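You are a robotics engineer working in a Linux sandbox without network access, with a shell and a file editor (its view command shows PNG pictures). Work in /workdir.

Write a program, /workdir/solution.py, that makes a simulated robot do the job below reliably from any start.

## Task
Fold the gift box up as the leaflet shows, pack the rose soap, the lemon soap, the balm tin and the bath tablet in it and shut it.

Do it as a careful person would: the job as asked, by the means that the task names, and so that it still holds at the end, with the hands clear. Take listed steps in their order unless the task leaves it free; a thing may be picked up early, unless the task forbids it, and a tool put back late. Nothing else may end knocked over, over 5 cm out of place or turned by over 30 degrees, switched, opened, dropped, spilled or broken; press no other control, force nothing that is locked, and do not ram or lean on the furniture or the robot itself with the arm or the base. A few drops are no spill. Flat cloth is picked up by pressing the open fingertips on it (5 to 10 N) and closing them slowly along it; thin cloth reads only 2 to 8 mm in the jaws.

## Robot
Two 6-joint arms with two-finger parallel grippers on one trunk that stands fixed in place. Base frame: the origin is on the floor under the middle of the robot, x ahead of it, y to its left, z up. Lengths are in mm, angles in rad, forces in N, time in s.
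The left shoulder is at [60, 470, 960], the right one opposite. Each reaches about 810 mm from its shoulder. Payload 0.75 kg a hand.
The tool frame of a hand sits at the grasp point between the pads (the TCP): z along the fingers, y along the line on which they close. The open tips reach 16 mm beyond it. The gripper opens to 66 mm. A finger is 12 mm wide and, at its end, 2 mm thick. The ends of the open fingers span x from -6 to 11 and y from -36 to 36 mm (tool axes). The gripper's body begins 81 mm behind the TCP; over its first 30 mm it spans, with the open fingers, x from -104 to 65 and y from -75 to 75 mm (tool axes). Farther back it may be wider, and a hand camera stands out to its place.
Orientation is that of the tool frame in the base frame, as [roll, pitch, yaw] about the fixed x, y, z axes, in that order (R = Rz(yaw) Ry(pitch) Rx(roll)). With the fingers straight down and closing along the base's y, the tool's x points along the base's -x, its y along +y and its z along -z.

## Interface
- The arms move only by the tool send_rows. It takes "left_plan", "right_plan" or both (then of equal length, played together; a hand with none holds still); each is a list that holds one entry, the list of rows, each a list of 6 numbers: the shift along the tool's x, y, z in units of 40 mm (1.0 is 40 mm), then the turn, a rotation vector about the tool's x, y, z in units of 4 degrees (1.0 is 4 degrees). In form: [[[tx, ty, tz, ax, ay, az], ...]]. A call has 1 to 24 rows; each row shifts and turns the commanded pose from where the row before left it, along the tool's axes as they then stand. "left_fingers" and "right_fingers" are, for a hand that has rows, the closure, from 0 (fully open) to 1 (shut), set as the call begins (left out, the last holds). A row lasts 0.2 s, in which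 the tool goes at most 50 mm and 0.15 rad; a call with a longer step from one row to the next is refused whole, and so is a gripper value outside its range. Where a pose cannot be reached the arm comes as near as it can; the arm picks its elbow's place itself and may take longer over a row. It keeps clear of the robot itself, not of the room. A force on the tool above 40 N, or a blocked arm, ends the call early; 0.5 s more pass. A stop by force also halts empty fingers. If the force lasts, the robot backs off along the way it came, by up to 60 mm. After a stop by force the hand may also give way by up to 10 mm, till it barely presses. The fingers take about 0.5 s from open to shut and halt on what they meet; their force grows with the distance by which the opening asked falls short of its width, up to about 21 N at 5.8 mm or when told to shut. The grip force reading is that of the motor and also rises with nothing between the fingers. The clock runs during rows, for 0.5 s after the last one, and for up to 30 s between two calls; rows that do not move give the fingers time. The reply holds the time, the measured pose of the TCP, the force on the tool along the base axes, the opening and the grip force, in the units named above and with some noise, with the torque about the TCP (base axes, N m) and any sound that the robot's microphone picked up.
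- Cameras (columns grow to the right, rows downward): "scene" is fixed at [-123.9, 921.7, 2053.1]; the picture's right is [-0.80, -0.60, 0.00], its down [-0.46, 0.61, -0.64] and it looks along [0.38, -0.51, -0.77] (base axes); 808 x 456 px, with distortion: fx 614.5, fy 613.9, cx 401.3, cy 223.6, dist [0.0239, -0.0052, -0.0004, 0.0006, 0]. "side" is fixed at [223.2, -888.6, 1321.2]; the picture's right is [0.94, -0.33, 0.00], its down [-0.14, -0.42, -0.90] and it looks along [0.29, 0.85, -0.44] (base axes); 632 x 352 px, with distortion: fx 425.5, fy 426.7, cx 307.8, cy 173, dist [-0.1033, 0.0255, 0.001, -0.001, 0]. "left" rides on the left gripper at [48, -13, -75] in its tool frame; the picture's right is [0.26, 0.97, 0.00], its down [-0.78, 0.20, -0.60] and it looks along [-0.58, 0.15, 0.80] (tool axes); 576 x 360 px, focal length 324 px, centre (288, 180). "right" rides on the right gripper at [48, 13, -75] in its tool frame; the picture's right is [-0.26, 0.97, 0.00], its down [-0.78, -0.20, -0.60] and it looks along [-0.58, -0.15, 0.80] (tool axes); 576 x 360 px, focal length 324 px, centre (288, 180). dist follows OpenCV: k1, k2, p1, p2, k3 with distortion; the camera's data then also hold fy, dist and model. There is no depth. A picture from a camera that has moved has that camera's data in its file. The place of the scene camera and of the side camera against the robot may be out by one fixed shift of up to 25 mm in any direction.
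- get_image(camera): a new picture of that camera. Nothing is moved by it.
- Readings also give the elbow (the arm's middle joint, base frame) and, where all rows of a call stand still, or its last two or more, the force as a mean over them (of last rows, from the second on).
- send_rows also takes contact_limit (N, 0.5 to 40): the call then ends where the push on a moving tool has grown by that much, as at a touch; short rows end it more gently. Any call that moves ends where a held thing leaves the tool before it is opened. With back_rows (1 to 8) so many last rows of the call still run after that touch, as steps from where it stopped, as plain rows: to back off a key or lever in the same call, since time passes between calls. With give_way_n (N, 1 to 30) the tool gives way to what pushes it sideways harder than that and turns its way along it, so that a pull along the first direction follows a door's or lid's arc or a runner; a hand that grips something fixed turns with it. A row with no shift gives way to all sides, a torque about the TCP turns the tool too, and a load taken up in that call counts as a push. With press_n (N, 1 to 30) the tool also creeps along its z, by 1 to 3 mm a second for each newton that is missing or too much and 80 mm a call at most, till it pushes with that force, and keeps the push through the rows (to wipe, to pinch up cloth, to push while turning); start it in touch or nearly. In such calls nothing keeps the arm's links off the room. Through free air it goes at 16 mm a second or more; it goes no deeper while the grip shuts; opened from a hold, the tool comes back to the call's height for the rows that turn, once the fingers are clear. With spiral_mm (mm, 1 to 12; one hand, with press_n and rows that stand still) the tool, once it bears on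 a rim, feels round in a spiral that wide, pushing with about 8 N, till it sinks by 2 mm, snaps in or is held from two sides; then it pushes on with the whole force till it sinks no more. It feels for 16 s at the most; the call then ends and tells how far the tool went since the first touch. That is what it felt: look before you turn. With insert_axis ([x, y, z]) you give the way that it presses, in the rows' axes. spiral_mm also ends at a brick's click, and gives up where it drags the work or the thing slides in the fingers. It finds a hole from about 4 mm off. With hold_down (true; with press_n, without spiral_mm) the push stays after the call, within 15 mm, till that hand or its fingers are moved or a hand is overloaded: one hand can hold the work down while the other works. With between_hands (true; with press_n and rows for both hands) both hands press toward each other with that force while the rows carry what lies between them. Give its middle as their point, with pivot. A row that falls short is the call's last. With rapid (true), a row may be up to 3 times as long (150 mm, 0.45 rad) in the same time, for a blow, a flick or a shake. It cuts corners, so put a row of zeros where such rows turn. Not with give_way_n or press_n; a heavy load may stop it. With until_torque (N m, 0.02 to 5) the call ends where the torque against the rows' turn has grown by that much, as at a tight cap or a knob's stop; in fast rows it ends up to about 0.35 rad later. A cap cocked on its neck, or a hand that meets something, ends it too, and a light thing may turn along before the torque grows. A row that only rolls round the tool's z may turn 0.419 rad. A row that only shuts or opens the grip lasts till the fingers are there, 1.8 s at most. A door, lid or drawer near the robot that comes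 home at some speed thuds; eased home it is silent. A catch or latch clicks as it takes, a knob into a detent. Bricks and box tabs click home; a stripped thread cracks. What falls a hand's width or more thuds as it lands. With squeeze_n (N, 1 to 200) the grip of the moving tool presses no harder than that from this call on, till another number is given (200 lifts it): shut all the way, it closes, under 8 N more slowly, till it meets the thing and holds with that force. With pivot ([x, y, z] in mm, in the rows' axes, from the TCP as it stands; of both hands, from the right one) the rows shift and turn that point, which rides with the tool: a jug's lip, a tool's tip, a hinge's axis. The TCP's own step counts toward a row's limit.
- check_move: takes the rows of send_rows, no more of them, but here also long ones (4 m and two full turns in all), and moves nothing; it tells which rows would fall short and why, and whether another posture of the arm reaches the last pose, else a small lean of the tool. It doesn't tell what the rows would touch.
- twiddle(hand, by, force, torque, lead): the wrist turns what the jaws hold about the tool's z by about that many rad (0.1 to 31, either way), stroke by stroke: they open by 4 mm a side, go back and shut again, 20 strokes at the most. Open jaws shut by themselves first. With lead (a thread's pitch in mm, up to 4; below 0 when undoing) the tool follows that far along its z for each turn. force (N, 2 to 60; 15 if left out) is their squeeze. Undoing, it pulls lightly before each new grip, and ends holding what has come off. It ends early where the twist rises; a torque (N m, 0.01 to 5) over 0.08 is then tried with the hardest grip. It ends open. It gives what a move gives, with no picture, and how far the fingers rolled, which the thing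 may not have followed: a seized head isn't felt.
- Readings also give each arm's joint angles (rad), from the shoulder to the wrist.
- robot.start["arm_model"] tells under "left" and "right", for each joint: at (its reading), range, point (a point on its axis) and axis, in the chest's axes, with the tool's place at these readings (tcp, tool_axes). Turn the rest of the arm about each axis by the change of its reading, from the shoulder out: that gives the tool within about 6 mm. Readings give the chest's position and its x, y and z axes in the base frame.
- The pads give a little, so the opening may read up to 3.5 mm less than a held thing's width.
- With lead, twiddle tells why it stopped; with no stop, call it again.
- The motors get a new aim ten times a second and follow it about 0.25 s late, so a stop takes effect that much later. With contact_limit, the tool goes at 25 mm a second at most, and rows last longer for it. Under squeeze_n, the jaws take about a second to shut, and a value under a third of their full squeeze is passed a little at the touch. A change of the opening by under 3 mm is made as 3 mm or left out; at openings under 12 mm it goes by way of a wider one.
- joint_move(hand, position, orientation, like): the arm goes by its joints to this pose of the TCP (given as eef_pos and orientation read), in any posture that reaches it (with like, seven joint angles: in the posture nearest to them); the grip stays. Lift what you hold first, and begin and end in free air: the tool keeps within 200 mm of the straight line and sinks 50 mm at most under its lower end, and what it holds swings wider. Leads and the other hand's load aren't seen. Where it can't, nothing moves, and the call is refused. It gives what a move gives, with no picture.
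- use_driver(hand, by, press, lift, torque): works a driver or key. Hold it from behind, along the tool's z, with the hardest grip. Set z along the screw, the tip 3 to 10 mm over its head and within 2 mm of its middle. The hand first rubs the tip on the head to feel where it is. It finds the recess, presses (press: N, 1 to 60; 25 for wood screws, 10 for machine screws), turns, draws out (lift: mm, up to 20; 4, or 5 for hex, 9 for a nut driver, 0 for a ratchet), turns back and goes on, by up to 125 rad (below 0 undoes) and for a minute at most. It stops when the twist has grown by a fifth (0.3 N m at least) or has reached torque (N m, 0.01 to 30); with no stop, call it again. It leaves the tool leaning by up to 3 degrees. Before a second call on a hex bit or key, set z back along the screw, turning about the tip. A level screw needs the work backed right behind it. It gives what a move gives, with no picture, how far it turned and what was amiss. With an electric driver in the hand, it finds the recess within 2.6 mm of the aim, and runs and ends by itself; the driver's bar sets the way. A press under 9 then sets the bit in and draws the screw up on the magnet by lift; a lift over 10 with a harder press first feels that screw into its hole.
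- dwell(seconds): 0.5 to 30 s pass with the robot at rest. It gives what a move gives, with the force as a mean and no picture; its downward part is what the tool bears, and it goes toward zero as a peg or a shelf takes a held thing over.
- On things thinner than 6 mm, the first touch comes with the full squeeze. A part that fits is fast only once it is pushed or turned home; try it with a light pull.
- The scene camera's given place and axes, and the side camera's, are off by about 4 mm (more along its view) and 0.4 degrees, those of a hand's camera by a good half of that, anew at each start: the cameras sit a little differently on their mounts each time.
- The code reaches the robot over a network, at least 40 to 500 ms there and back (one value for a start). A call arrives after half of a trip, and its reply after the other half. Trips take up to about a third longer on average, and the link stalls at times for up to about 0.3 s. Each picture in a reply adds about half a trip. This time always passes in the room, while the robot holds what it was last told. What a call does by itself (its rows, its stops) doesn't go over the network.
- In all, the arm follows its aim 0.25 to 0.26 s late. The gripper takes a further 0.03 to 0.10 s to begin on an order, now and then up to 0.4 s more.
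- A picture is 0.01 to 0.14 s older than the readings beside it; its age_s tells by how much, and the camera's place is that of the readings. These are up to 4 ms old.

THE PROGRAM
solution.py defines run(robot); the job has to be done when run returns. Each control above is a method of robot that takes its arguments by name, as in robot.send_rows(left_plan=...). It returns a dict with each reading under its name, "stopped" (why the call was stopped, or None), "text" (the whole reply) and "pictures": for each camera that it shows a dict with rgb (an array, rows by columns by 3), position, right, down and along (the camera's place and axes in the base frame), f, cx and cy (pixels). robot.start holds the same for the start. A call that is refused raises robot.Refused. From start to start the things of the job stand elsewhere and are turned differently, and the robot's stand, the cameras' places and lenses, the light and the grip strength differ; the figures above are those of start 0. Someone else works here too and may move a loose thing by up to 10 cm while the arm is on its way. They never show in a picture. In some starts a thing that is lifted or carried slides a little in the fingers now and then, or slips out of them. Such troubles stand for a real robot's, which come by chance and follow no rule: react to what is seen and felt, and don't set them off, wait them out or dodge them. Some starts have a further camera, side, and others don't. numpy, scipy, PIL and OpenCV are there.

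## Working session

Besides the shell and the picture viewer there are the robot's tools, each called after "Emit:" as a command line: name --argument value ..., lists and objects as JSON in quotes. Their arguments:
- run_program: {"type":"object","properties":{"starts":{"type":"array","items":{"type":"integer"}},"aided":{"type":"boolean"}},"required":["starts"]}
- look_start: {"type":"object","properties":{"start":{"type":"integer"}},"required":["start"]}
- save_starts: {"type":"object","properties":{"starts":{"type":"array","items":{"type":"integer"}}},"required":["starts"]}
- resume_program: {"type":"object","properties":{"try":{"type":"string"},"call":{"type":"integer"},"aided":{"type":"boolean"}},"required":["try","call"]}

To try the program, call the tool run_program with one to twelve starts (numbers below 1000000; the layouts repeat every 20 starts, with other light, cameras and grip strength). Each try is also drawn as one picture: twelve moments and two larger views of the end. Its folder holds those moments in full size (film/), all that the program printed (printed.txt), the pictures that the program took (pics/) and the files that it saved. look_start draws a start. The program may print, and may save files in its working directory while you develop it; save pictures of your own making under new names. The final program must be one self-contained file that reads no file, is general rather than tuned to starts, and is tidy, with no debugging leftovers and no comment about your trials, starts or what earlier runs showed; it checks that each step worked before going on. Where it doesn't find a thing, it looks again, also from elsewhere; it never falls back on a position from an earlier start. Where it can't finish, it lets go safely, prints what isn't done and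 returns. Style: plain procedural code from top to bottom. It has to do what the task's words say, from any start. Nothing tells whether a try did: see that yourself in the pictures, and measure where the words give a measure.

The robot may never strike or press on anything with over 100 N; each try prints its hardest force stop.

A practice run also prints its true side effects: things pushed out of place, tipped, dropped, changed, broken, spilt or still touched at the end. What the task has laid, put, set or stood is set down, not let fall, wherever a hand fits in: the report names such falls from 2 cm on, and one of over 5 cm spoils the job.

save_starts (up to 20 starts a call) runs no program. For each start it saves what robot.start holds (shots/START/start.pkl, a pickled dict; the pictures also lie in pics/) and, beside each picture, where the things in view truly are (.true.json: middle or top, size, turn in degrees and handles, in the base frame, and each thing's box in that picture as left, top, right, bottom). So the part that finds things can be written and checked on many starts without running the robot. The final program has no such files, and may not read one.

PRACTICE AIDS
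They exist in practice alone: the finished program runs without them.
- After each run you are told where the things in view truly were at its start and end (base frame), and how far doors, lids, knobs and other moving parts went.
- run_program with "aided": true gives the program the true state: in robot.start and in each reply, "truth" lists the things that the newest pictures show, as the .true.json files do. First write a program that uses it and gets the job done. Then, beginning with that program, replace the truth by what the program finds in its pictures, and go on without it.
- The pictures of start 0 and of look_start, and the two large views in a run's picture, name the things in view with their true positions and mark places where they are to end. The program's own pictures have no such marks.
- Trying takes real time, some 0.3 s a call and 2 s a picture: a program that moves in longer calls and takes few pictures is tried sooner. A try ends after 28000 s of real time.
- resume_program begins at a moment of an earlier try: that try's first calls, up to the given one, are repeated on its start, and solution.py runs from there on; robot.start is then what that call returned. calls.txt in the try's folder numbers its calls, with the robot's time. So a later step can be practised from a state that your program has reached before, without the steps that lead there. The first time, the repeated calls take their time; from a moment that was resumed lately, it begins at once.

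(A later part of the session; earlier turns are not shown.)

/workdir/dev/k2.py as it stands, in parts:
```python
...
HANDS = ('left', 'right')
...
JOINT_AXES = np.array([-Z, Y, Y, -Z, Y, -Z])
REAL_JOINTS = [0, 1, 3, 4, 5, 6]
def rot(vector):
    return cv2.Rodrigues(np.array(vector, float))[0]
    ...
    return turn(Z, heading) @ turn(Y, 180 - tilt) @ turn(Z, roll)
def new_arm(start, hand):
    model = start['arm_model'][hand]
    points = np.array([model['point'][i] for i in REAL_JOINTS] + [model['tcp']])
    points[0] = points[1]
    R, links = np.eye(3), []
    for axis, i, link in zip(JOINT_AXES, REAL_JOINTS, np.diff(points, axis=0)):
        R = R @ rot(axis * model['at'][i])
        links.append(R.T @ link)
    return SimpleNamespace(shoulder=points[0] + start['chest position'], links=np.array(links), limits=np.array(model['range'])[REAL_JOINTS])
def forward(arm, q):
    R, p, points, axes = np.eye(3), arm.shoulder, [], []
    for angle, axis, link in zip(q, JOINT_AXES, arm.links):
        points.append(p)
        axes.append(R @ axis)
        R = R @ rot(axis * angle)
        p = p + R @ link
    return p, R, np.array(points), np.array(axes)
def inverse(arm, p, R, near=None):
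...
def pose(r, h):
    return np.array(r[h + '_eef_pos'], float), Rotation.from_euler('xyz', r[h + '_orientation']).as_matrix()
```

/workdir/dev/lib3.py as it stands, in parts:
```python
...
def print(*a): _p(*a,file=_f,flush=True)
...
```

Emit:
run_program --starts '[5,0,4,15,16,22]' --aided true

```text
start 5: the program ran to its end; ended at 299 s after 70 calls; force stops 1, the hardest at 49 N; side effects: none; picture: runs/074_start5/film.png
truly, at the start (base frame, mm): gift box middle [410.0, -100.0, 839.0], turned 180.0 degrees; rose soap middle [441.0, 216.0, 847.0], turned -105.0 degrees; gift box inside top [410.0, -102.0, 841.0], turned 180.0 degrees; lemon soap middle [341.0, 139.0, 847.0], turned -80.0 degrees; balm tin middle [426.0, 142.0, 847.0], turned -7.0 degrees; bath tablet middle [355.0, 224.0, 847.0], turned -4.0 degrees; gift box right front ear middle [312.0, 5.0, 839.0], turned to -0.0 degrees (shut 90.0, open 0.0); gift box right side middle [312.0, -100.0, 839.0], turned to 0.0 degrees (shut 90.0, open 0.0); gift box front wall middle [410.0, 3.0, 839.0], turned to -0.0 degrees (shut 90.0, open 0.0); gift box wall top middle [410.0, 28.0, 839.0], turned to 0.0 degrees (shut 90.0, open 0.0); gift box inner wall middle [410.0, 52.0, 839.0], turned to 0.0 degrees (shut 90.0, open 0.0); gift box right back ear middle [312.0, -203.0, 839.0], turned to 0.0 degrees (shut 90.0, open 0.0); UV steriliser start button middle [543.0, 300.0, 868.0], slid to -0.0 (shut 0.0, open 2.0); gift box back wall middle [410.0, -204.0, 839.0], turned to -0.0 degrees (shut 90.0, open 0.0); gift box left front ear middle [508.0, 5.0, 839.0], turned to -0.0 degrees (shut 90.0, open 0.0); gift box left side middle [508.0, -100.0, 839.0], turned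 to 0.0 degrees (shut 90.0, open 0.0)
truly, at the end (base frame, mm): gift box middle [410.0, -100.0, 839.0], turned 180.0 degrees; rose soap middle [441.0, 216.0, 847.0], turned -105.0 degrees; gift box inside top [410.0, -102.0, 841.0], turned 180.0 degrees; lemon soap middle [341.0, 139.0, 847.0], turned -80.0 degrees; balm tin middle [426.0, 142.0, 847.0], turned -7.0 degrees; bath tablet middle [355.0, 224.0, 847.0], turned -4.0 degrees; gift box right front ear middle [312.0, 5.0, 839.0], turned to -0.0 degrees (shut 90.0, open 0.0); gift box right side middle [312.0, -100.0, 839.0], turned to 0.0 degrees (shut 90.0, open 0.0); gift box inner wall middle [410.0, 52.0, 839.0], turned to 0.0 degrees (shut 90.0, open 0.0); gift box wall top middle [410.0, 28.0, 839.0], turned to 0.0 degrees (shut 90.0, open 0.0); gift box front wall middle [410.0, 3.0, 839.0], turned to -0.0 degrees (shut 90.0, open 0.0); gift box right back ear middle [312.0, -203.0, 839.0], turned to 0.0 degrees (shut 90.0, open 0.0); gift box left front ear middle [508.0, 5.0, 839.0], turned to -0.0 degrees (shut 90.0, open 0.0); make-up drawer middle [450.0, 227.0, 703.0], slid to 0.0 (shut 0.0, open 360.0); gift box back wall middle [410.0, -204.0, 839.0], turned to -0.0 degrees (shut 90.0, open 0.0); gift box left side middle [508.0, -100.0, 839.0], turned to 0.0 degrees (shut 90.0, open 0.0)
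truly, parts that move: gift box right front ear turns from 90 (shut) to 0 (open) degrees: -0 at the start, -0 to -0 on the way, -0 at the end; gift box right side turns from 90 (shut) to 0 (open) degrees: 0 at the start, 0 to 0 on the way, 0 at the end; gift box front wall turns from 90 (shut) to 0 (open) degrees: -0 at the start, -0 to -0 on the way, -0 at the end; gift box wall top turns from 90 (shut) to 0 (open) degrees: 0 at the start, 0 to 0 on the way, 0 at the end; gift box inner wall turns from 90 (shut) to 0 (open) degrees: 0 at the start, 0 to 0 on the way, 0 at the end; gift box right back ear turns from 90 (shut) to 0 (open) degrees: 0 at the start, 0 to 0 on the way, 0 at the end; UV steriliser start button slides from 0 (shut) to 2 (open) mm: -0 at the start, -0 to -0 on the way, -0 at the end; gift box back wall turns from 90 (shut) to 0 (open) degrees: -0 at the start, -0 to -0 on the way, -0 at the end

start 0: the program ran to its end; ended at 374 s after 96 calls; force stops 0; side effects: none; picture: runs/074_start0/film.png
truly, at the start (base frame, mm): gift box middle [532.0, -156.0, 839.0], turned -173.0 degrees; rose soap middle [555.0, 175.0, 847.0], turned -71.0 degrees; gift box inside top [532.0, -158.0, 841.0], turned -173.0 degrees; lemon soap middle [451.0, 73.0, 847.0], turned -69.0 degrees; balm tin middle [529.0, 85.0, 847.0], turned -6.0 degrees; bath tablet middle [468.0, 184.0, 847.0], turned 10.0 degrees; gift box right side middle [435.0, -168.0, 839.0], turned to 0.0 degrees (shut 90.0, open 0.0); gift box right front ear middle [422.0, -64.0, 839.0], turned to -0.0 degrees (shut 90.0, open 0.0); gift box right back ear middle [448.0, -270.0, 839.0], turned to 0.0 degrees (shut 90.0, open 0.0); gift box front wall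 middle [519.0, -53.0, 839.0], turned to -0.0 degrees (shut 90.0, open 0.0); gift box wall top middle [516.0, -29.0, 839.0], turned to 0.0 degrees (shut 90.0, open 0.0); gift box inner wall middle [513.0, -4.0, 839.0], turned to 0.0 degrees (shut 90.0, open 0.0); gift box back wall middle [545.0, -258.0, 839.0], turned to -0.0 degrees (shut 90.0, open 0.0); gift box right lid wing middle [470.0, -370.0, 839.0], turned to 0.0 degrees (shut 90.0, open 0.0); gift box left side middle [630.0, -144.0, 839.0], turned to 0.0 degrees (shut 90.0, open 0.0); gift box lid middle [558.0, -356.0, 839.0], turned to 0.0 degrees (shut 90.0, open 0.0)
truly, at the end (base frame, mm): gift box middle [532.0, -156.0, 839.0], turned -173.0 degrees; rose soap middle [555.0, 175.0, 847.0], turned -71.0 degrees; gift box inside top [532.0, -158.0, 841.0], turned -173.0 degrees; lemon soap middle [451.0, 73.0, 847.0], turned -69.0 degrees; balm tin middle [529.0, 85.0, 847.0], turned -6.0 degrees; bath tablet middle [468.0, 184.0, 847.0], turned 10.0 degrees; gift box right front ear middle [422.0, -64.0, 839.0], turned to -0.0 degrees (shut 90.0, open 0.0); gift box inner wall middle [513.0, -4.0, 839.0], turned to 0.0 degrees (shut 90.0, open 0.0); gift box right side middle [435.0, -168.0, 839.0], turned to 0.0 degrees (shut 90.0, open 0.0); gift box wall top middle [516.0, -29.0, 839.0], turned to 0.0 degrees (shut 90.0, open 0.0); gift box front wall middle [519.0, -53.0, 839.0], turned to -0.0 degrees (shut 90.0, open 0.0)
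truly, parts that move: gift box right side turns from 90 (shut) to 0 (open) degrees: 0 at the start, 0 to 0 on the way, 0 at the end; gift box right front ear turns from 90 (shut) to 0 (open) degrees: -0 at the start, -0 to -0 on the way, -0 at the end; gift box right back ear turns from 90 (shut) to 0 (open) degrees: 0 at the start, 0 to 0 on the way, 0 at the end; gift box front wall turns from 90 (shut) to 0 (open) degrees: -0 at the start, -0 to -0 on the way, -0 at the end; gift box wall top turns from 90 (shut) to 0 (open) degrees: 0 at the start, 0 to 0 on the way, 0 at the end; gift box inner wall turns from 90 (shut) to 0 (open) degrees: 0 at the start, 0 to 0 on the way, 0 at the end; gift box back wall turns from 90 (shut) to 0 (open) degrees: -0 at the start, -0 to -0 on the way, -0 at the end; gift box right lid wing turns from 90 (shut) to 0 (open) degrees: 0 at the start, 0 to 0 on the way, 0 at the end

start 4: the program ran to its end; ended at 242 s after 43 calls; force stops 1, the hardest at 54 N; side effects: none; picture: runs/074_start4/film.png
truly, at the start (base frame, mm): gift box middle [335.0, -254.0, 839.0], turned -169.0 degrees; rose soap middle [393.0, 54.0, 847.0], turned -87.0 degrees; gift box inside top [335.0, -255.0, 841.0], turned -169.0 degrees; lemon soap middle [304.0, -17.0, 847.0], turned -83.0 degrees; balm tin middle [404.0, -11.0, 847.0], turned 5.0 degrees; bath tablet middle [320.0, 83.0, 847.0], turned -5.0 degrees; gift box inner wall middle [307.0, -104.0, 839.0], turned to 0.0 degrees (shut 90.0, open 0.0); gift box front wall middle [316.0, -152.0, 839.0], turned to -0.0 degrees (shut 90.0, open 0.0); gift box wall top middle [311.0, -128.0, 839.0], turned to 0.0 degrees (shut 90.0, open 0.0); gift box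 right front ear middle [219.0, -168.0, 839.0], turned to -0.0 degrees (shut 90.0, open 0.0); gift box right side middle [238.0, -272.0, 839.0], turned to 0.0 degrees (shut 90.0, open 0.0); gift box left front ear middle [412.0, -132.0, 839.0], turned to -0.0 degrees (shut 90.0, open 0.0); UV steriliser start button middle [493.0, 150.0, 868.0], slid to -0.0 (shut 0.0, open 2.0); gift box left side middle [431.0, -236.0, 839.0], turned to 0.0 degrees (shut 90.0, open 0.0); gift box back wall middle [354.0, -355.0, 839.0], turned to -0.0 degrees (shut 90.0, open 0.0); gift box right back ear middle [258.0, -373.0, 839.0], turned to 0.0 degrees (shut 90.0, open 0.0)
truly, at the end (base frame, mm): gift box middle [335.0, -254.0, 839.0], turned -169.0 degrees; rose soap middle [393.0, 54.0, 847.0], turned -87.0 degrees; gift box inside top [335.0, -255.0, 841.0], turned -169.0 degrees; lemon soap middle [304.0, -17.0, 847.0], turned -83.0 degrees; balm tin middle [404.0, -11.0, 847.0], turned 5.0 degrees; bath tablet middle [320.0, 83.0, 847.0], turned -5.0 degrees; gift box left back ear middle [450.0, -336.0, 839.0], turned to 0.0 degrees (shut 90.0, open 0.0); gift box left side middle [431.0, -236.0, 839.0], turned to 0.0 degrees (shut 90.0, open 0.0); gift box back wall middle [354.0, -355.0, 839.0], turned to -0.0 degrees (shut 90.0, open 0.0); gift box left lid wing middle [460.0, -438.0, 839.0], turned to 0.0 degrees (shut 90.0, open 0.0); gift box right front ear middle [219.0, -168.0, 839.0], turned to -0.0 degrees (shut 90.0, open 0.0); gift box inner wall middle [307.0, -104.0, 839.0], turned to 0.0 degrees (shut 90.0, open 0.0); gift box wall top middle [311.0, -128.0, 839.0], turned to 0.0 degrees (shut 90.0, open 0.0); gift box lid middle [372.0, -452.0,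 839.0], turned to 0.0 degrees (shut 90.0, open 0.0); gift box front wall middle [316.0, -152.0, 839.0], turned to -0.0 degrees (shut 90.0, open 0.0); gift box left front ear middle [412.0, -132.0, 839.0], turned to -0.0 degrees (shut 90.0, open 0.0)
truly, parts that move: gift box inner wall turns from 90 (shut) to 0 (open) degrees: 0 at the start, 0 to 0 on the way, 0 at the end; gift box front wall turns from 90 (shut) to 0 (open) degrees: -0 at the start, -0 to -0 on the way, -0 at the end; gift box wall top turns from 90 (shut) to 0 (open) degrees: 0 at the start, 0 to 0 on the way, 0 at the end; gift box right front ear turns from 90 (shut) to 0 (open) degrees: -0 at the start, -0 to -0 on the way, -0 at the end; gift box right side turns from 90 (shut) to 0 (open) degrees: 0 at the start, 0 to 0 on the way, 0 at the end; gift box left front ear turns from 90 (shut) to 0 (open) degrees: -0 at the start, -0 to -0 on the way, -0 at the end; UV steriliser start button slides from 0 (shut) to 2 (open) mm: -0 at the start, -0 to -0 on the way, -0 at the end; gift box left side turns from 90 (shut) to 0 (open) degrees: 0 at the start, 0 to 0 on the way, 0 at the end

start 15: the program ran to its end; ended at 50 s after 38 calls; force stops 0; side effects: none; picture: runs/074_start15/film.png
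truly, at the start (base frame, mm): gift box middle [483.0, -256.0, 839.0], turned 173.0 degrees; rose soap middle [501.0, 58.0, 847.0], turned -84.0 degrees; gift box inside top [483.0, -258.0, 841.0], turned 173.0 degrees; lemon soap middle [409.0, -14.0, 847.0], turned -92.0 degrees; balm tin middle [491.0, -19.0, 847.0], turned -10.0 degrees; bath tablet middle [410.0, 87.0, 847.0], turned -19.0 degrees; gift box right side middle [385.0, -245.0, 839.0], turned to 0.0 degrees (shut 90.0, open 0.0); gift box right front ear middle [398.0, -140.0, 839.0], turned to -0.0 degrees (shut 90.0, open 0.0); gift box right back ear middle [373.0, -347.0, 839.0], turned to 0.0 degrees (shut 90.0, open 0.0); gift box front wall middle [495.0, -154.0, 839.0], turned to -0.0 degrees (shut 90.0, open 0.0); gift box wall top middle [498.0, -129.0, 839.0], turned to 0.0 degrees (shut 90.0, open 0.0); gift box back wall middle [471.0, -359.0, 839.0], turned to -0.0 degrees (shut 90.0, open 0.0); gift box inner wall middle [501.0, -105.0, 839.0], turned to 0.0 degrees (shut 90.0, open 0.0); gift box right lid wing middle [371.0, -449.0, 839.0], turned to 0.0 degrees (shut 90.0, open 0.0); gift box left side middle [580.0, -268.0, 839.0], turned to 0.0 degrees (shut 90.0, open 0.0); UV steriliser start button middle [594.0, 150.0, 868.0], slid to -0.0 (shut 0.0, open 2.0)
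truly, at the end (base frame, mm): gift box middle [483.0, -256.0, 839.0], turned 173.0 degrees; rose soap middle [501.0, 58.0, 847.0], turned -84.0 degrees; gift box inside top [483.0, -258.0, 841.0], turned 173.0 degrees; lemon soap middle [409.0, -14.0, 847.0], turned -92.0 degrees; balm tin middle [491.0, -19.0, 847.0], turned -10.0 degrees; bath tablet middle [410.0, 87.0, 847.0], turned -19.0 degrees; gift box right front ear middle [398.0, -140.0, 839.0], turned to -0.0 degrees (shut 90.0, open 0.0); gift box right side middle [385.0, -245.0, 839.0], turned to 0.0 degrees (shut 90.0, open 0.0); gift box wall top middle [498.0, -129.0, 839.0], turned to 0.0 degrees (shut 90.0, open 0.0); gift box front wall middle [495.0, -154.0, 839.0], turned to -0.0 degrees (shut 90.0, open 0.0); gift box inner wall middle [501.0, -105.0, 839.0], turned to 0.0 degrees (shut 90.0, open 0.0); gift box right back ear middle [373.0, -347.0, 839.0], turned to 0.0 degrees (shut 90.0, open 0.0); gift box left front ear middle [593.0, -164.0, 839.0], turned to -0.0 degrees (shut 90.0, open 0.0); gift box back wall middle [471.0, -359.0, 839.0], turned to -0.0 degrees (shut 90.0, open 0.0); gift box left side middle [580.0, -268.0, 839.0], turned to 0.0 degrees (shut 90.0, open 0.0); gift box leaflet middle [686.0, -166.0, 977.0], turned -90.0 degrees
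truly, parts that move: gift box right side turns from 90 (shut) to 0 (open) degrees: 0 at the start, 0 to 0 on the way, 0 at the end; gift box right front ear turns from 90 (shut) to 0 (open) degrees: -0 at the start, -0 to -0 on the way, -0 at the end; gift box right back ear turns from 90 (shut) to 0 (open) degrees: 0 at the start, 0 to 0 on the way, 0 at the end; gift box front wall turns from 90 (shut) to 0 (open) degrees: -0 at the start, -0 to -0 on the way, -0 at the end; gift box wall top turns from 90 (shut) to 0 (open) degrees: 0 at the start, 0 to 0 on the way, 0 at the end; gift box back wall turns from 90 (shut) to 0 (open) degrees: -0 at the start, -0 to -0 on the way, -0 at the end; gift box inner wall turns from 90 (shut) to 0 (open) degrees: 0 at the start, 0 to 0 on the way, 0 at the end; gift box right lid wing turns from 90 (shut) to 0 (open) degrees: 0 at the start, 0 to 0 on the way, 0 at the end

start 16: the program ran to its end; ended at 234 s after 44 calls; force stops 0; side effects: none; picture: runs/074_start16/film.png
truly, at the start (base frame, mm): gift box middle [483.0, -100.0, 839.0], turned 159.0 degrees; rose soap middle [529.0, 217.0, 847.0], turned -101.0 degrees; gift box inside top [482.0, -102.0, 841.0], turned 159.0 degrees; lemon soap middle [453.0, 136.0, 847.0], turned -89.0 degrees; balm tin middle [556.0, 129.0, 847.0], turned 4.0 degrees; bath tablet middle [440.0, 241.0, 847.0], turned 2.0 degrees; gift box right back ear middle [355.0, -161.0, 839.0], turned to 0.0 degrees (shut 90.0, open 0.0); gift box right side middle [391.0, -65.0, 839.0], turned to -0.0 degrees (shut 90.0, open 0.0); gift box right lid wing middle [328.0, -260.0, 839.0], turned to 0.0 degrees (shut 90.0, open 0.0); gift box back wall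 middle [446.0, -197.0, 839.0], turned to -0.0 degrees (shut 90.0, open 0.0); gift box lid middle [412.0, -288.0, 839.0], turned to -0.0 degrees (shut 90.0, open 0.0); gift box right front ear middle [428.0, 33.0, 839.0], turned to -0.0 degrees (shut 90.0, open 0.0); gift box left back ear middle [538.0, -231.0, 839.0], turned to 0.0 degrees (shut 90.0, open 0.0); gift box front wall middle [519.0, -3.0, 839.0], turned to -0.0 degrees (shut 90.0, open 0.0); gift box lid flap middle [379.0, -376.0, 839.0], turned to 0.0 degrees (shut 90.0, open 0.0); gift box left side middle [574.0, -135.0, 839.0], turned to 0.0 degrees (shut 90.0, open 0.0)
truly, at the end (base frame, mm): gift box middle [483.0, -100.0, 839.0], turned 159.0 degrees; rose soap middle [529.0, 217.0, 847.0], turned -101.0 degrees; gift box inside top [482.0, -102.0, 841.0], turned 159.0 degrees; lemon soap middle [453.0, 136.0, 847.0], turned -89.0 degrees; balm tin middle [556.0, 129.0, 847.0], turned 4.0 degrees; bath tablet middle [440.0, 241.0, 847.0], turned 2.0 degrees; gift box right side middle [391.0, -65.0, 839.0], turned to -0.0 degrees (shut 90.0, open 0.0); gift box right front ear middle [428.0, 33.0, 839.0], turned to -0.0 degrees (shut 90.0, open 0.0); gift box right back ear middle [355.0, -161.0, 839.0], turned to 0.0 degrees (shut 90.0, open 0.0); UV steriliser start button middle [643.0, 300.0, 868.0], slid to -0.0 (shut 0.0, open 2.0); UV steriliser lid middle [699.0, 370.0, 905.0], turned to -0.0 degrees (shut 0.0, open 105.0)
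truly, parts that move: gift box right back ear turns from 90 (shut) to 0 (open) degrees: 0 at the start, 0 to 0 on the way, 0 at the end; gift box right side turns from 90 (shut) to 0 (open) degrees: -0 at the start, -0 to -0 on the way, -0 at the end; gift box right lid wing turns from 90 (shut) to 0 (open) degrees: 0 at the start, 0 to 0 on the way, 0 at the end; gift box back wall turns from 90 (shut) to 0 (open) degrees: -0 at the start, -0 to -0 on the way, -0 at the end; gift box lid turns from 90 (shut) to 0 (open) degrees: -0 at the start, -0 to -0 on the way, -0 at the end; gift box right front ear turns from 90 (shut) to 0 (open) degrees: -0 at the start, -0 to -0 on the way, -0 at the end; gift box left back ear turns from 90 (shut) to 0 (open) degrees: 0 at the start, 0 to 0 on the way, 0 at the end; gift box front wall turns from 90 (shut) to 0 (open) degrees: -0 at the start, -0 to -0 on the way, -0 at the end

start 22: the program ran to its end; ended at 241 s after 54 calls; force stops 0; side effects: none; picture: runs/074_start22/film.png
truly, at the start (base frame, mm): gift box middle [384.0, -102.0, 839.0], turned -171.0 degrees; rose soap middle [444.0, 224.0, 847.0], turned -110.0 degrees; gift box inside top [384.0, -103.0, 841.0], turned -171.0 degrees; lemon soap middle [360.0, 144.0, 847.0], turned -77.0 degrees; balm tin middle [444.0, 143.0, 847.0], turned 8.0 degrees; bath tablet middle [351.0, 236.0, 847.0], turned -13.0 degrees; gift box right side middle [287.0, -117.0, 839.0], turned to 0.0 degrees (shut 90.0, open 0.0); gift box right front ear middle [271.0, -12.0, 839.0], turned to -0.0 degrees (shut 90.0, open 0.0); gift box front wall middle [368.0, 1.0, 839.0], turned to -0.0 degrees (shut 90.0, open 0.0); gift box wall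 top middle [364.0, 25.0, 839.0], turned to 0.0 degrees (shut 90.0, open 0.0); gift box inner wall middle [361.0, 49.0, 839.0], turned to 0.0 degrees (shut 90.0, open 0.0); gift box right back ear middle [303.0, -218.0, 839.0], turned to 0.0 degrees (shut 90.0, open 0.0); gift box back wall middle [400.0, -204.0, 839.0], turned to -0.0 degrees (shut 90.0, open 0.0); gift box left side middle [481.0, -87.0, 839.0], turned to 0.0 degrees (shut 90.0, open 0.0); gift box left front ear middle [465.0, 18.0, 839.0], turned to -0.0 degrees (shut 90.0, open 0.0); gift box left back ear middle [496.0, -188.0, 839.0], turned to 0.0 degrees (shut 90.0, open 0.0)
truly, at the end (base frame, mm): gift box middle [384.0, -102.0, 839.0], turned -171.0 degrees; rose soap middle [444.0, 224.0, 847.0], turned -110.0 degrees; gift box inside top [384.0, -103.0, 841.0], turned -171.0 degrees; lemon soap middle [360.0, 144.0, 847.0], turned -77.0 degrees; balm tin middle [444.0, 143.0, 847.0], turned 8.0 degrees; bath tablet middle [351.0, 236.0, 847.0], turned -13.0 degrees; gift box right side middle [287.0, -117.0, 839.0], turned to 0.0 degrees (shut 90.0, open 0.0); gift box right front ear middle [271.0, -12.0, 839.0], turned to -0.0 degrees (shut 90.0, open 0.0); gift box front wall middle [368.0, 1.0, 839.0], turned to -0.0 degrees (shut 90.0, open 0.0); gift box wall top middle [364.0, 25.0, 839.0], turned to 0.0 degrees (shut 90.0, open 0.0); gift box inner wall middle [361.0, 49.0, 839.0], turned to 0.0 degrees (shut 90.0, open 0.0); gift box right back ear middle [303.0, -218.0, 839.0], turned to 0.0 degrees (shut 90.0, open 0.0); gift box back wall middle [400.0, -204.0, 839.0], turned to -0.0 degrees (shut 90.0, open 0.0); gift box left side middle [481.0, -87.0, 839.0], turned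 to 0.0 degrees (shut 90.0, open 0.0); gift box left front ear middle [465.0, 18.0, 839.0], turned to -0.0 degrees (shut 90.0, open 0.0); gift box left back ear middle [496.0, -188.0, 839.0], turned to 0.0 degrees (shut 90.0, open 0.0)
truly, parts that move: gift box right side turns from 90 (shut) to 0 (open) degrees: 0 at the start, 0 to 0 on the way, 0 at the end; gift box right front ear turns from 90 (shut) to 0 (open) degrees: -0 at the start, -0 to -0 on the way, -0 at the end; gift box front wall turns from 90 (shut) to 0 (open) degrees: -0 at the start, -0 to -0 on the way, -0 at the end; gift box wall top turns from 90 (shut) to 0 (open) degrees: 0 at the start, 0 to 0 on the way, 0 at the end; gift box inner wall turns from 90 (shut) to 0 (open) degrees: 0 at the start, 0 to 0 on the way, 0 at the end; gift box right back ear turns from 90 (shut) to 0 (open) degrees: 0 at the start, 0 to 0 on the way, 0 at the end; gift box back wall turns from 90 (shut) to 0 (open) degrees: -0 at the start, -0 to -0 on the way, -0 at the end; gift box left side turns from 90 (shut) to 0 (open) degrees: 0 at the start, 0 to 0 on the way, 0 at the end
```

```bash
cd /workdir; ls runs | tail -6
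```

```text
074_start0
074_start15
074_start16
074_start22
074_start4
074_start5
```

```bash
cd /workdir; cat > dev/a1.py <<'E'
import sys,pickle,glob;sys.path.insert(0,'/workdir/dev');from k2 import *
np.set_printoptions(precision=1,suppress=True,linewidth=200)
for d in sorted(glob.glob('runs/074*')):
    L=pickle.load(open(d+'/log.pkl','rb'));st=L[0][1];print(d,sum(x[0]=='pic' for x in L),sum(x[0]=='move' for x in L),sum(x[0]=='bad' for x in L))
    k=0
    for x in L:
        if x[0]=='jm': print('  jm',x[1],np.array(x[2][x[1]+'_eef_pos'])-st[x[1]+'_eef_pos'],(np.array(x[2][x[1]+'_joint angles'])-st[x[1]+'_joint angles'])*1e3)
        if x[0]=='bad' and k<2:
            k+=1;print('  bad',x[1],[l[:330] for l in x[2].split('\n') if not l.startswith(('left','right','time','chest','truth')) or l.startswith(x[1]+'_eef') or 'reach' in l])
E
python3 dev/a1.py
```

```text
runs/074_start0 14 47 12
  jm left [ 0.5  0.4 -1.9] [0. 5. 0. 2. 0. 0. 0.]
  jm right [-0.1  0.3 -2.8] [ 0.  3.  0.  3. -2. -2.  0.]
  bad left ['left_eef_pos: [403.3, -6.5, 1053.6]', 'left hand out of reach, approached as far as the arm can: row 9 (row 9: the arm would meet the other arm; short by 2.0 mm and 0.052 rad)']
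  bad left ['left_eef_pos: [389.8, -110.9, 970.9]', 'left hand out of reach, approached as far as the arm can: row 3 (row 3: the arm would meet the other arm; short by 6.0 mm and 0.0 rad)']
runs/074_start15 2 8 24
  jm left [ 0.4 -0.6 -2.8] [ 0.  7.  0.  2.  2. -4.  0.]
  jm right [ 0.1 -0.1 -2.5] [ 0.  5.  0.  0. -2.  0.  0.]
  bad left ['left_eef_pos: [357.6, -29.9, 1051.1]', 'left hand out of reach, approached as far as the arm can: row 19 (row 19: the arm would meet the other arm; short by 30.0 mm and 0.052 rad)']
  bad left ['left_eef_pos: [360.6, -104.5, 1023.5]', 'left hand out of reach, approached as far as the arm can: row 1 (row 1: the arm would meet the other arm; short by 5.0 mm and 0.035 rad)']
runs/074_start16 3 10 22
  jm left [ 0.4  0.2 -3. ] [ 0.  5.  0.  4. -2. -4.  0.]
  jm right [ 0.3  0.  -2.8] [0. 7. 0. 0. 0. 2. 0.]
  bad left ['left_eef_pos: [459.4, -19.7, 1035.0]', 'left hand out of reach, approached as far as the arm can: row 12 (row 12: the arm would meet the other arm; short by 7.0 mm and 0.035 rad)']
  bad left ['left_eef_pos: [459.2, -19.7, 1035.1]', 'left hand out of reach, approached as far as the arm can: row 1 (row 1: the arm would meet the other arm; short by 3.0 mm and 0.052 rad)']
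runs/074_start22 4 18 22
  jm left [ 0.4 -0.3 -1.3] [0. 4. 0. 0. 0. 0. 0.]
  jm right [-0.2  0.  -4.1] [ 0.  5.  0.  7.  0. -1.  0.]
  bad left ['left_eef_pos: [311.1, -67.9, 926.8]', 'left hand out of reach, approached as far as the arm can: row 18 (row 18: the arm would meet the other arm; short by 6.0 mm and 0.07 rad)']
  bad left ['left_eef_pos: [311.3, -68.2, 926.7]', 'left hand out of reach, approached as far as the arm can: row 1 (row 1: the arm would meet the other arm; short by 4.0 mm and 0.052 rad)']
runs/074_start4 3 9 23
  jm left [ 0.   0.  -4.7] [0. 9. 0. 2. 0. 0. 0.]
  jm right [ 0.2  0.4 -2.3] [ 0.  5.  0.  2.  0. -2.  0.]
  bad left ['left_eef_pos: [223.1, -153.5, 950.8]', 'left hand out of reach, approached as far as the arm can: row 23 (row 23: the arm would meet the other arm; short by 2.0 mm and 0.07 rad)', 'the left wrist leant on something, up to 10 N']
  bad left ['left_eef_pos: [213.5, -157.3, 954.1]', 'left hand out of reach, approached as far as the arm can: row 4 (row 4: the arm would meet the other arm; short by 9.0 mm and 0.07 rad)']
runs/074_start5 7 32 18
  jm left [ 0.2  0.  -2. ] [-2.  4.  0.  2.  0. -2.  0.]
  jm right [ 0.4  0.2 -4.8] [ 0.  7.  0.  1. -4.  0.  2.]
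  bad left ['left_eef_pos: [342.9, -18.2, 1040.3]', 'left hand out of reach, approached as far as the arm can: row 16 (row 16: the arm would meet the other arm; short by 2.0 mm and 0.052 rad)']
  bad left ['left_eef_pos: [324.4, -6.9, 1046.8]', 'left hand out of reach, approached as far as the arm can: row 22 (row 22: the arm would meet the other arm; short by 3.0 mm and 0.052 rad)', 'the right wrist leant on something, up to 24 N']
```

```bash
cd /workdir; python3 - <<'E'
s=open('dev/k2.py').read()
old=s[s.index("def new_arm"):s.index("def forward")]
new='''def new_arm(start, hand):
    model = start['arm_model'][hand]
    points = np.array([model['point'][i] for i in REAL_JOINTS] + [model['tcp']])
    points[0] = points[1]
    R, links, limits = np.eye(3), [], []
    for axis, i, link in zip(JOINT_AXES, REAL_JOINTS, np.diff(points, axis=0)):
        sense = np.sign(R @ axis @ model['axis'][i])
        R = R @ rot(axis * sense * model['at'][i])
        links.append(R.T @ link)
        limits.append(sorted(sense * np.array(model['range'][i])))
    return SimpleNamespace(shoulder=points[0] + start['chest position'], links=np.array(links), limits=np.array(limits))
'''
open('dev/k2.py','w').write(s.replace(old,new))
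t=open('solution.py').read();open('solution.py','w').write(t.replace(old,new))
E
python3 - <<'E'
import sys,pickle;sys.path.insert(0,'/workdir/dev');from k2 import *
np.set_printoptions(precision=3,suppress=True,linewidth=200)
for s in (0,5):
  st=pickle.load(open(f'/workdir/shots/{s}/start.pkl','rb'))
  for h in HANDS:
    a=new_arm(st,h);q=inverse(a,*pose(st,h))[0];print(q,st[h+'_joint angles'],forward(a,q)[0]-st[h+'_eef_pos'],np.abs(a.links).sum(0))
E
```

```text
[-0.761  0.035  1.468 -0.     1.667 -0.757] [-0.761, 0.035, 0.0, 1.468, -0.002, 1.667, -0.757] [-0.004  0.028 -0.002] [ 59.738   0.123 799.796]
[-0.886  0.193  1.379 -0.004  1.59  -0.883] [0.887, 0.194, 0.0, 1.379, 0.005, 1.59, 0.881] [ 0.024  0.033 -0.044] [ 59.783   0.163 799.634]
[ 0.673 -0.015  1.643  0.     1.534  0.669] [0.674, -0.014, 0.0, 1.642, 0.0, 1.534, 0.668] [0.041 0.009 0.017] [ 59.688   0.289 799.706]
[-1.089  0.484  0.939  0.     1.74  -1.083] [1.087, 0.485, 0.0, 0.941, 0.002, 1.74, 1.08] [ 0.059  0.042 -0.06 ] [ 59.865   0.124 799.72 ]
```

Emit:
run_program --starts '[5,0,4,36]' --aided true

```text
start 5: the program ran to its end; ended at 343 s after 165 calls; force stops 0; side effects: none; picture: runs/075_start5/film.png
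truly, at the start (base frame, mm): gift box middle [410.0, -100.0, 839.0], turned 180.0 degrees; rose soap middle [441.0, 216.0, 847.0], turned -105.0 degrees; gift box inside top [410.0, -102.0, 841.0], turned 180.0 degrees; lemon soap middle [341.0, 139.0, 847.0], turned -80.0 degrees; balm tin middle [426.0, 142.0, 847.0], turned -7.0 degrees; bath tablet middle [355.0, 224.0, 847.0], turned -4.0 degrees; gift box right front ear middle [312.0, 5.0, 839.0], turned to -0.0 degrees (shut 90.0, open 0.0); gift box right side middle [312.0, -100.0, 839.0], turned to 0.0 degrees (shut 90.0, open 0.0); gift box front wall middle [410.0, 3.0, 839.0], turned to -0.0 degrees (shut 90.0, open 0.0); gift box wall top middle [410.0, 28.0, 839.0], turned to 0.0 degrees (shut 90.0, open 0.0); gift box inner wall middle [410.0, 52.0, 839.0], turned to 0.0 degrees (shut 90.0, open 0.0); gift box right back ear middle [312.0, -203.0, 839.0], turned to 0.0 degrees (shut 90.0, open 0.0); UV steriliser start button middle [543.0, 300.0, 868.0], slid to -0.0 (shut 0.0, open 2.0); gift box back wall middle [410.0, -204.0, 839.0], turned to -0.0 degrees (shut 90.0, open 0.0); gift box left front ear middle [508.0, 5.0, 839.0], turned to -0.0 degrees (shut 90.0, open 0.0); gift box left side middle [508.0, -100.0, 839.0], turned to 0.0 degrees (shut 90.0, open 0.0)
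truly, at the end (base frame, mm): gift box middle [410.0, -100.0, 839.0], turned 180.0 degrees; rose soap middle [441.0, 216.0, 847.0], turned -105.0 degrees; gift box inside top [410.0, -102.0, 841.0], turned 180.0 degrees; lemon soap middle [341.0, 139.0, 847.0], turned -80.0 degrees; balm tin middle [426.0, 142.0, 847.0], turned -7.0 degrees; bath tablet middle [355.0, 224.0, 847.0], turned -4.0 degrees; gift box lid flap middle [410.0, -395.0, 839.0], turned to 0.0 degrees (shut 90.0, open 0.0); gift box right lid wing middle [322.0, -304.0, 839.0], turned to 0.0 degrees (shut 90.0, open 0.0); gift box lid middle [410.0, -302.0, 839.0], turned to 0.0 degrees (shut 90.0, open 0.0); wax pot's bail middle [575.0, -430.0, 899.0], turned to -0.0 degrees (shut 0.0, open 180.0); gift box left lid wing middle [498.0, -304.0, 839.0], turned to 0.0 degrees (shut 90.0, open 0.0); UV steriliser lid middle [599.0, 370.0, 905.0], turned to -0.0 degrees (shut 0.0, open 105.0); gift box right back ear middle [312.0, -203.0, 839.0], turned to 0.0 degrees (shut 90.0, open 0.0); UV steriliser start button middle [543.0, 300.0, 868.0], slid to -0.0 (shut 0.0, open 2.0); gift box back wall middle [410.0, -204.0, 839.0], turned to -0.0 degrees (shut 90.0, open 0.0); wax pot middle [610.0, -430.0, 871.0], turned -90.0 degrees
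truly, parts that move: gift box right front ear turns from 90 (shut) to 0 (open) degrees: -0 at the start, -0 to -0 on the way, -0 at the end; gift box right side turns from 90 (shut) to 0 (open) degrees: 0 at the start, 0 to 0 on the way, 0 at the end; gift box front wall turns from 90 (shut) to 0 (open) degrees: -0 at the start, -0 to -0 on the way, -0 at the end; gift box wall top turns from 90 (shut) to 0 (open) degrees: 0 at the start, 0 to 0 on the way, 0 at the end; gift box inner wall turns from 90 (shut) to 0 (open) degrees: 0 at the start, 0 to 0 on the way, 0 at the end; gift box right back ear turns from 90 (shut) to 0 (open) degrees: 0 at the start, 0 to 0 on the way, 0 at the end; UV steriliser start button slides from 0 (shut) to 2 (open) mm: -0 at the start, -0 to -0 on the way, -0 at the end; gift box back wall turns from 90 (shut) to 0 (open) degrees: -0 at the start, -0 to -0 on the way, -0 at the end

start 0: the program ran to its end; ended at 401 s after 166 calls; force stops 0; side effects: none; picture: runs/075_start0/film.png
truly, at the start (base frame, mm): gift box middle [532.0, -156.0, 839.0], turned -173.0 degrees; rose soap middle [555.0, 175.0, 847.0], turned -71.0 degrees; gift box inside top [532.0, -158.0, 841.0], turned -173.0 degrees; lemon soap middle [451.0, 73.0, 847.0], turned -69.0 degrees; balm tin middle [529.0, 85.0, 847.0], turned -6.0 degrees; bath tablet middle [468.0, 184.0, 847.0], turned 10.0 degrees; gift box right side middle [435.0, -168.0, 839.0], turned to 0.0 degrees (shut 90.0, open 0.0); gift box right front ear middle [422.0, -64.0, 839.0], turned to -0.0 degrees (shut 90.0, open 0.0); gift box right back ear middle [448.0, -270.0, 839.0], turned to 0.0 degrees (shut 90.0, open 0.0); gift box front wall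 middle [519.0, -53.0, 839.0], turned to -0.0 degrees (shut 90.0, open 0.0); gift box wall top middle [516.0, -29.0, 839.0], turned to 0.0 degrees (shut 90.0, open 0.0); gift box inner wall middle [513.0, -4.0, 839.0], turned to 0.0 degrees (shut 90.0, open 0.0); gift box back wall middle [545.0, -258.0, 839.0], turned to -0.0 degrees (shut 90.0, open 0.0); gift box right lid wing middle [470.0, -370.0, 839.0], turned to 0.0 degrees (shut 90.0, open 0.0); gift box left side middle [630.0, -144.0, 839.0], turned to 0.0 degrees (shut 90.0, open 0.0); gift box lid middle [558.0, -356.0, 839.0], turned to 0.0 degrees (shut 90.0, open 0.0)
truly, at the end (base frame, mm): gift box middle [532.0, -156.0, 839.0], turned -173.0 degrees; rose soap middle [555.0, 175.0, 847.0], turned -71.0 degrees; gift box inside top [532.0, -158.0, 841.0], turned -173.0 degrees; lemon soap middle [451.0, 73.0, 847.0], turned -69.0 degrees; balm tin middle [529.0, 85.0, 847.0], turned -6.0 degrees; bath tablet middle [468.0, 184.0, 847.0], turned 10.0 degrees; gift box right lid wing middle [470.0, -370.0, 839.0], turned to 0.0 degrees (shut 90.0, open 0.0); gift box right back ear middle [448.0, -270.0, 839.0], turned to 0.0 degrees (shut 90.0, open 0.0); gift box lid flap middle [569.0, -448.0, 839.0], turned to 0.0 degrees (shut 90.0, open 0.0); gift box lid middle [558.0, -356.0, 839.0], turned to 0.0 degrees (shut 90.0, open 0.0); gift box back wall middle [545.0, -258.0, 839.0], turned to -0.0 degrees (shut 90.0, open 0.0); wax pot's bail middle [675.0, -480.0, 899.0], turned to -0.0 degrees (shut 0.0, open 180.0); gift box right side middle [435.0, -168.0, 839.0], turned to 0.0 degrees (shut 90.0, open 0.0); gift box left lid wing middle [646.0, -347.0, 839.0], turned to 0.0 degrees (shut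 90.0, open 0.0)
truly, parts that move: gift box right side turns from 90 (shut) to 0 (open) degrees: 0 at the start, 0 to 0 on the way, 0 at the end; gift box right front ear turns from 90 (shut) to 0 (open) degrees: -0 at the start, -0 to -0 on the way, -0 at the end; gift box right back ear turns from 90 (shut) to 0 (open) degrees: 0 at the start, 0 to 0 on the way, 0 at the end; gift box front wall turns from 90 (shut) to 0 (open) degrees: -0 at the start, -0 to -0 on the way, -0 at the end; gift box wall top turns from 90 (shut) to 0 (open) degrees: 0 at the start, 0 to 0 on the way, 0 at the end; gift box inner wall turns from 90 (shut) to 0 (open) degrees: 0 at the start, 0 to 0 on the way, 0 at the end; gift box back wall turns from 90 (shut) to 0 (open) degrees: -0 at the start, -0 to -0 on the way, -0 at the end; gift box right lid wing turns from 90 (shut) to 0 (open) degrees: 0 at the start, 0 to 0 on the way, 0 at the end

start 4: the program ran to its end; ended at 302 s after 148 calls; force stops 0; side effects: none; picture: runs/075_start4/film.png
truly, at the start (base frame, mm): gift box middle [335.0, -254.0, 839.0], turned -169.0 degrees; rose soap middle [393.0, 54.0, 847.0], turned -87.0 degrees; gift box inside top [335.0, -255.0, 841.0], turned -169.0 degrees; lemon soap middle [304.0, -17.0, 847.0], turned -83.0 degrees; balm tin middle [404.0, -11.0, 847.0], turned 5.0 degrees; bath tablet middle [320.0, 83.0, 847.0], turned -5.0 degrees; gift box inner wall middle [307.0, -104.0, 839.0], turned to 0.0 degrees (shut 90.0, open 0.0); gift box front wall middle [316.0, -152.0, 839.0], turned to -0.0 degrees (shut 90.0, open 0.0); gift box wall top middle [311.0, -128.0, 839.0], turned to 0.0 degrees (shut 90.0, open 0.0); gift box right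 front ear middle [219.0, -168.0, 839.0], turned to -0.0 degrees (shut 90.0, open 0.0); gift box right side middle [238.0, -272.0, 839.0], turned to 0.0 degrees (shut 90.0, open 0.0); gift box left front ear middle [412.0, -132.0, 839.0], turned to -0.0 degrees (shut 90.0, open 0.0); UV steriliser start button middle [493.0, 150.0, 868.0], slid to -0.0 (shut 0.0, open 2.0); gift box left side middle [431.0, -236.0, 839.0], turned to 0.0 degrees (shut 90.0, open 0.0); gift box back wall middle [354.0, -355.0, 839.0], turned to -0.0 degrees (shut 90.0, open 0.0); gift box right back ear middle [258.0, -373.0, 839.0], turned to 0.0 degrees (shut 90.0, open 0.0)
truly, at the end (base frame, mm): gift box middle [335.0, -254.0, 839.0], turned -169.0 degrees; rose soap middle [393.0, 54.0, 847.0], turned -87.0 degrees; gift box inside top [335.0, -255.0, 841.0], turned -169.0 degrees; lemon soap middle [304.0, -17.0, 847.0], turned -83.0 degrees; balm tin middle [404.0, -11.0, 847.0], turned 5.0 degrees; bath tablet middle [320.0, 83.0, 847.0], turned -5.0 degrees; gift box right lid wing middle [286.0, -471.0, 839.0], turned to 0.0 degrees (shut 90.0, open 0.0); gift box lid middle [372.0, -452.0, 839.0], turned to 0.0 degrees (shut 90.0, open 0.0); gift box right back ear middle [258.0, -373.0, 839.0], turned to 0.0 degrees (shut 90.0, open 0.0); gift box lid flap middle [389.0, -543.0, 839.0], turned to 0.0 degrees (shut 90.0, open 0.0); gift box back wall middle [354.0, -355.0, 839.0], turned to -0.0 degrees (shut 90.0, open 0.0); gift box left lid wing middle [460.0, -438.0, 839.0], turned to 0.0 degrees (shut 90.0, open 0.0); wax pot's bail middle [525.0, -580.0, 899.0], turned to -0.0 degrees (shut 0.0, open 180.0); gift box left back ear middle [450.0, -336.0, 839.0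], turned to 0.0 degrees (shut 90.0, open 0.0); gift box right side middle [238.0, -272.0, 839.0], turned to 0.0 degrees (shut 90.0, open 0.0); wax pot middle [560.0, -580.0, 871.0], turned -90.0 degrees
truly, parts that move: gift box inner wall turns from 90 (shut) to 0 (open) degrees: 0 at the start, 0 to 0 on the way, 0 at the end; gift box front wall turns from 90 (shut) to 0 (open) degrees: -0 at the start, -0 to -0 on the way, -0 at the end; gift box wall top turns from 90 (shut) to 0 (open) degrees: 0 at the start, 0 to 0 on the way, 0 at the end; gift box right front ear turns from 90 (shut) to 0 (open) degrees: -0 at the start, -0 to -0 on the way, -0 at the end; gift box right side turns from 90 (shut) to 0 (open) degrees: 0 at the start, 0 to 0 on the way, 0 at the end; gift box left front ear turns from 90 (shut) to 0 (open) degrees: -0 at the start, -0 to -0 on the way, -0 at the end; UV steriliser start button slides from 0 (shut) to 2 (open) mm: -0 at the start, -0 to -0 on the way, -0 at the end; gift box left side turns from 90 (shut) to 0 (open) degrees: 0 at the start, 0 to 0 on the way, 0 at the end

start 36: the program ran to its end; ended at 378 s after 169 calls; force stops 0; side effects: none; picture: runs/075_start36/film.png
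truly, at the start (base frame, mm): gift box middle [483.0, -100.0, 839.0], turned 159.0 degrees; rose soap middle [529.0, 217.0, 847.0], turned -101.0 degrees; gift box inside top [482.0, -102.0, 841.0], turned 159.0 degrees; lemon soap middle [453.0, 136.0, 847.0], turned -89.0 degrees; balm tin middle [556.0, 129.0, 847.0], turned 4.0 degrees; bath tablet middle [440.0, 241.0, 847.0], turned 2.0 degrees; gift box right back ear middle [355.0, -161.0, 839.0], turned to 0.0 degrees (shut 90.0, open 0.0); gift box right side middle [391.0, -65.0, 839.0], turned to -0.0 degrees (shut 90.0, open 0.0); gift box back wall middle [446.0, -197.0, 839.0], turned to -0.0 degrees (shut 90.0, open 0.0); gift box right lid wing middle [328.0, -260.0, 839.0], turned to 0.0 degrees (shut 90.0, open 0.0); gift box right front ear middle [428.0, 33.0, 839.0], turned to -0.0 degrees (shut 90.0, open 0.0); gift box lid middle [412.0, -288.0, 839.0], turned to -0.0 degrees (shut 90.0, open 0.0); UV steriliser start button middle [643.0, 300.0, 868.0], slid to -0.0 (shut 0.0, open 2.0); gift box front wall middle [519.0, -3.0, 839.0], turned to -0.0 degrees (shut 90.0, open 0.0); gift box wall top middle [528.0, 20.0, 839.0], turned to -0.0 degrees (shut 90.0, open 0.0); gift box left back ear middle [538.0, -231.0, 839.0], turned to 0.0 degrees (shut 90.0, open 0.0)
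truly, at the end (base frame, mm): gift box middle [483.0, -100.0, 839.0], turned 159.0 degrees; rose soap middle [529.0, 217.0, 847.0], turned -101.0 degrees; gift box inside top [482.0, -102.0, 841.0], turned 159.0 degrees; balm tin middle [556.0, 129.0, 847.0], turned 4.0 degrees; bath tablet middle [440.0, 241.0, 847.0], turned 2.0 degrees; gift box lid flap middle [379.0, -376.0, 839.0], turned to 0.0 degrees (shut 90.0, open 0.0); gift box right lid wing middle [328.0, -260.0, 839.0], turned to 0.0 degrees (shut 90.0, open 0.0); gift box lid middle [412.0, -288.0, 839.0], turned to -0.0 degrees (shut 90.0, open 0.0); gift box left lid wing middle [493.0, -322.0, 839.0], turned to 0.0 degrees (shut 90.0, open 0.0); gift box back wall middle [446.0, -197.0, 839.0], turned to -0.0 degrees (shut 90.0, open 0.0); gift box right back ear middle [355.0, -161.0, 839.0], turned to 0.0 degrees (shut 90.0, open 0.0); gift box left back ear middle [538.0, -231.0, 839.0], turned to 0.0 degrees (shut 90.0, open 0.0); wax pot's bail middle [675.0, -430.0, 899.0], turned to -0.0 degrees (shut 0.0, open 180.0)
truly, parts that move: gift box right back ear turns from 90 (shut) to 0 (open) degrees: 0 at the start, 0 to 0 on the way, 0 at the end; gift box right side turns from 90 (shut) to 0 (open) degrees: -0 at the start, -0 to -0 on the way, -0 at the end; gift box back wall turns from 90 (shut) to 0 (open) degrees: -0 at the start, -0 to -0 on the way, -0 at the end; gift box right lid wing turns from 90 (shut) to 0 (open) degrees: 0 at the start, 0 to 0 on the way, 0 at the end; gift box right front ear turns from 90 (shut) to 0 (open) degrees: -0 at the start, -0 to -0 on the way, -0 at the end; gift box lid turns from 90 (shut) to 0 (open) degrees: -0 at the start, -0 to -0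 on the way, -0 at the end; UV steriliser start button slides from 0 (shut) to 2 (open) mm: -0 at the start, -0 to -0 on the way, -0 at the end; gift box front wall turns from 90 (shut) to 0 (open) degrees: -0 at the start, -0 to -0 on the way, -0 at the end
```

```bash
cd /workdir; sed -i 's/074/075/' dev/a1.py; python3 dev/a1.py
```

```text
runs/075_start0 24 98 0
  jm left [ 0.3  0.2 -1.6] [0. 5. 0. 2. 0. 2. 0.]
  jm right [ 0.4  0.8 -2.8] [ 0.  5.  0.  0. -2.  0.  0.]
runs/075_start36 24 98 0
  jm left [-0.4  0.  -3. ] [ 0.  3.  0.  6.  0. -1.  0.]
  jm right [ 0.5  0.1 -3.5] [ 0.  7.  0.  2. -2.  0.  0.]
runs/075_start4 24 86 0
  jm left [ 0.  -0.1 -4.3] [0. 9. 0. 2. 0. 0. 0.]
  jm right [ 0.1  0.2 -1.9] [0. 5. 0. 0. 0. 1. 0.]
runs/075_start5 24 98 0
  jm left [-0.1  0.3 -2. ] [-2.  4.  0.  2.  0.  2.  0.]
  jm right [ 0.4  0.2 -4.8] [ 0.  7.  0.  1. -4.  0.  2.]
```

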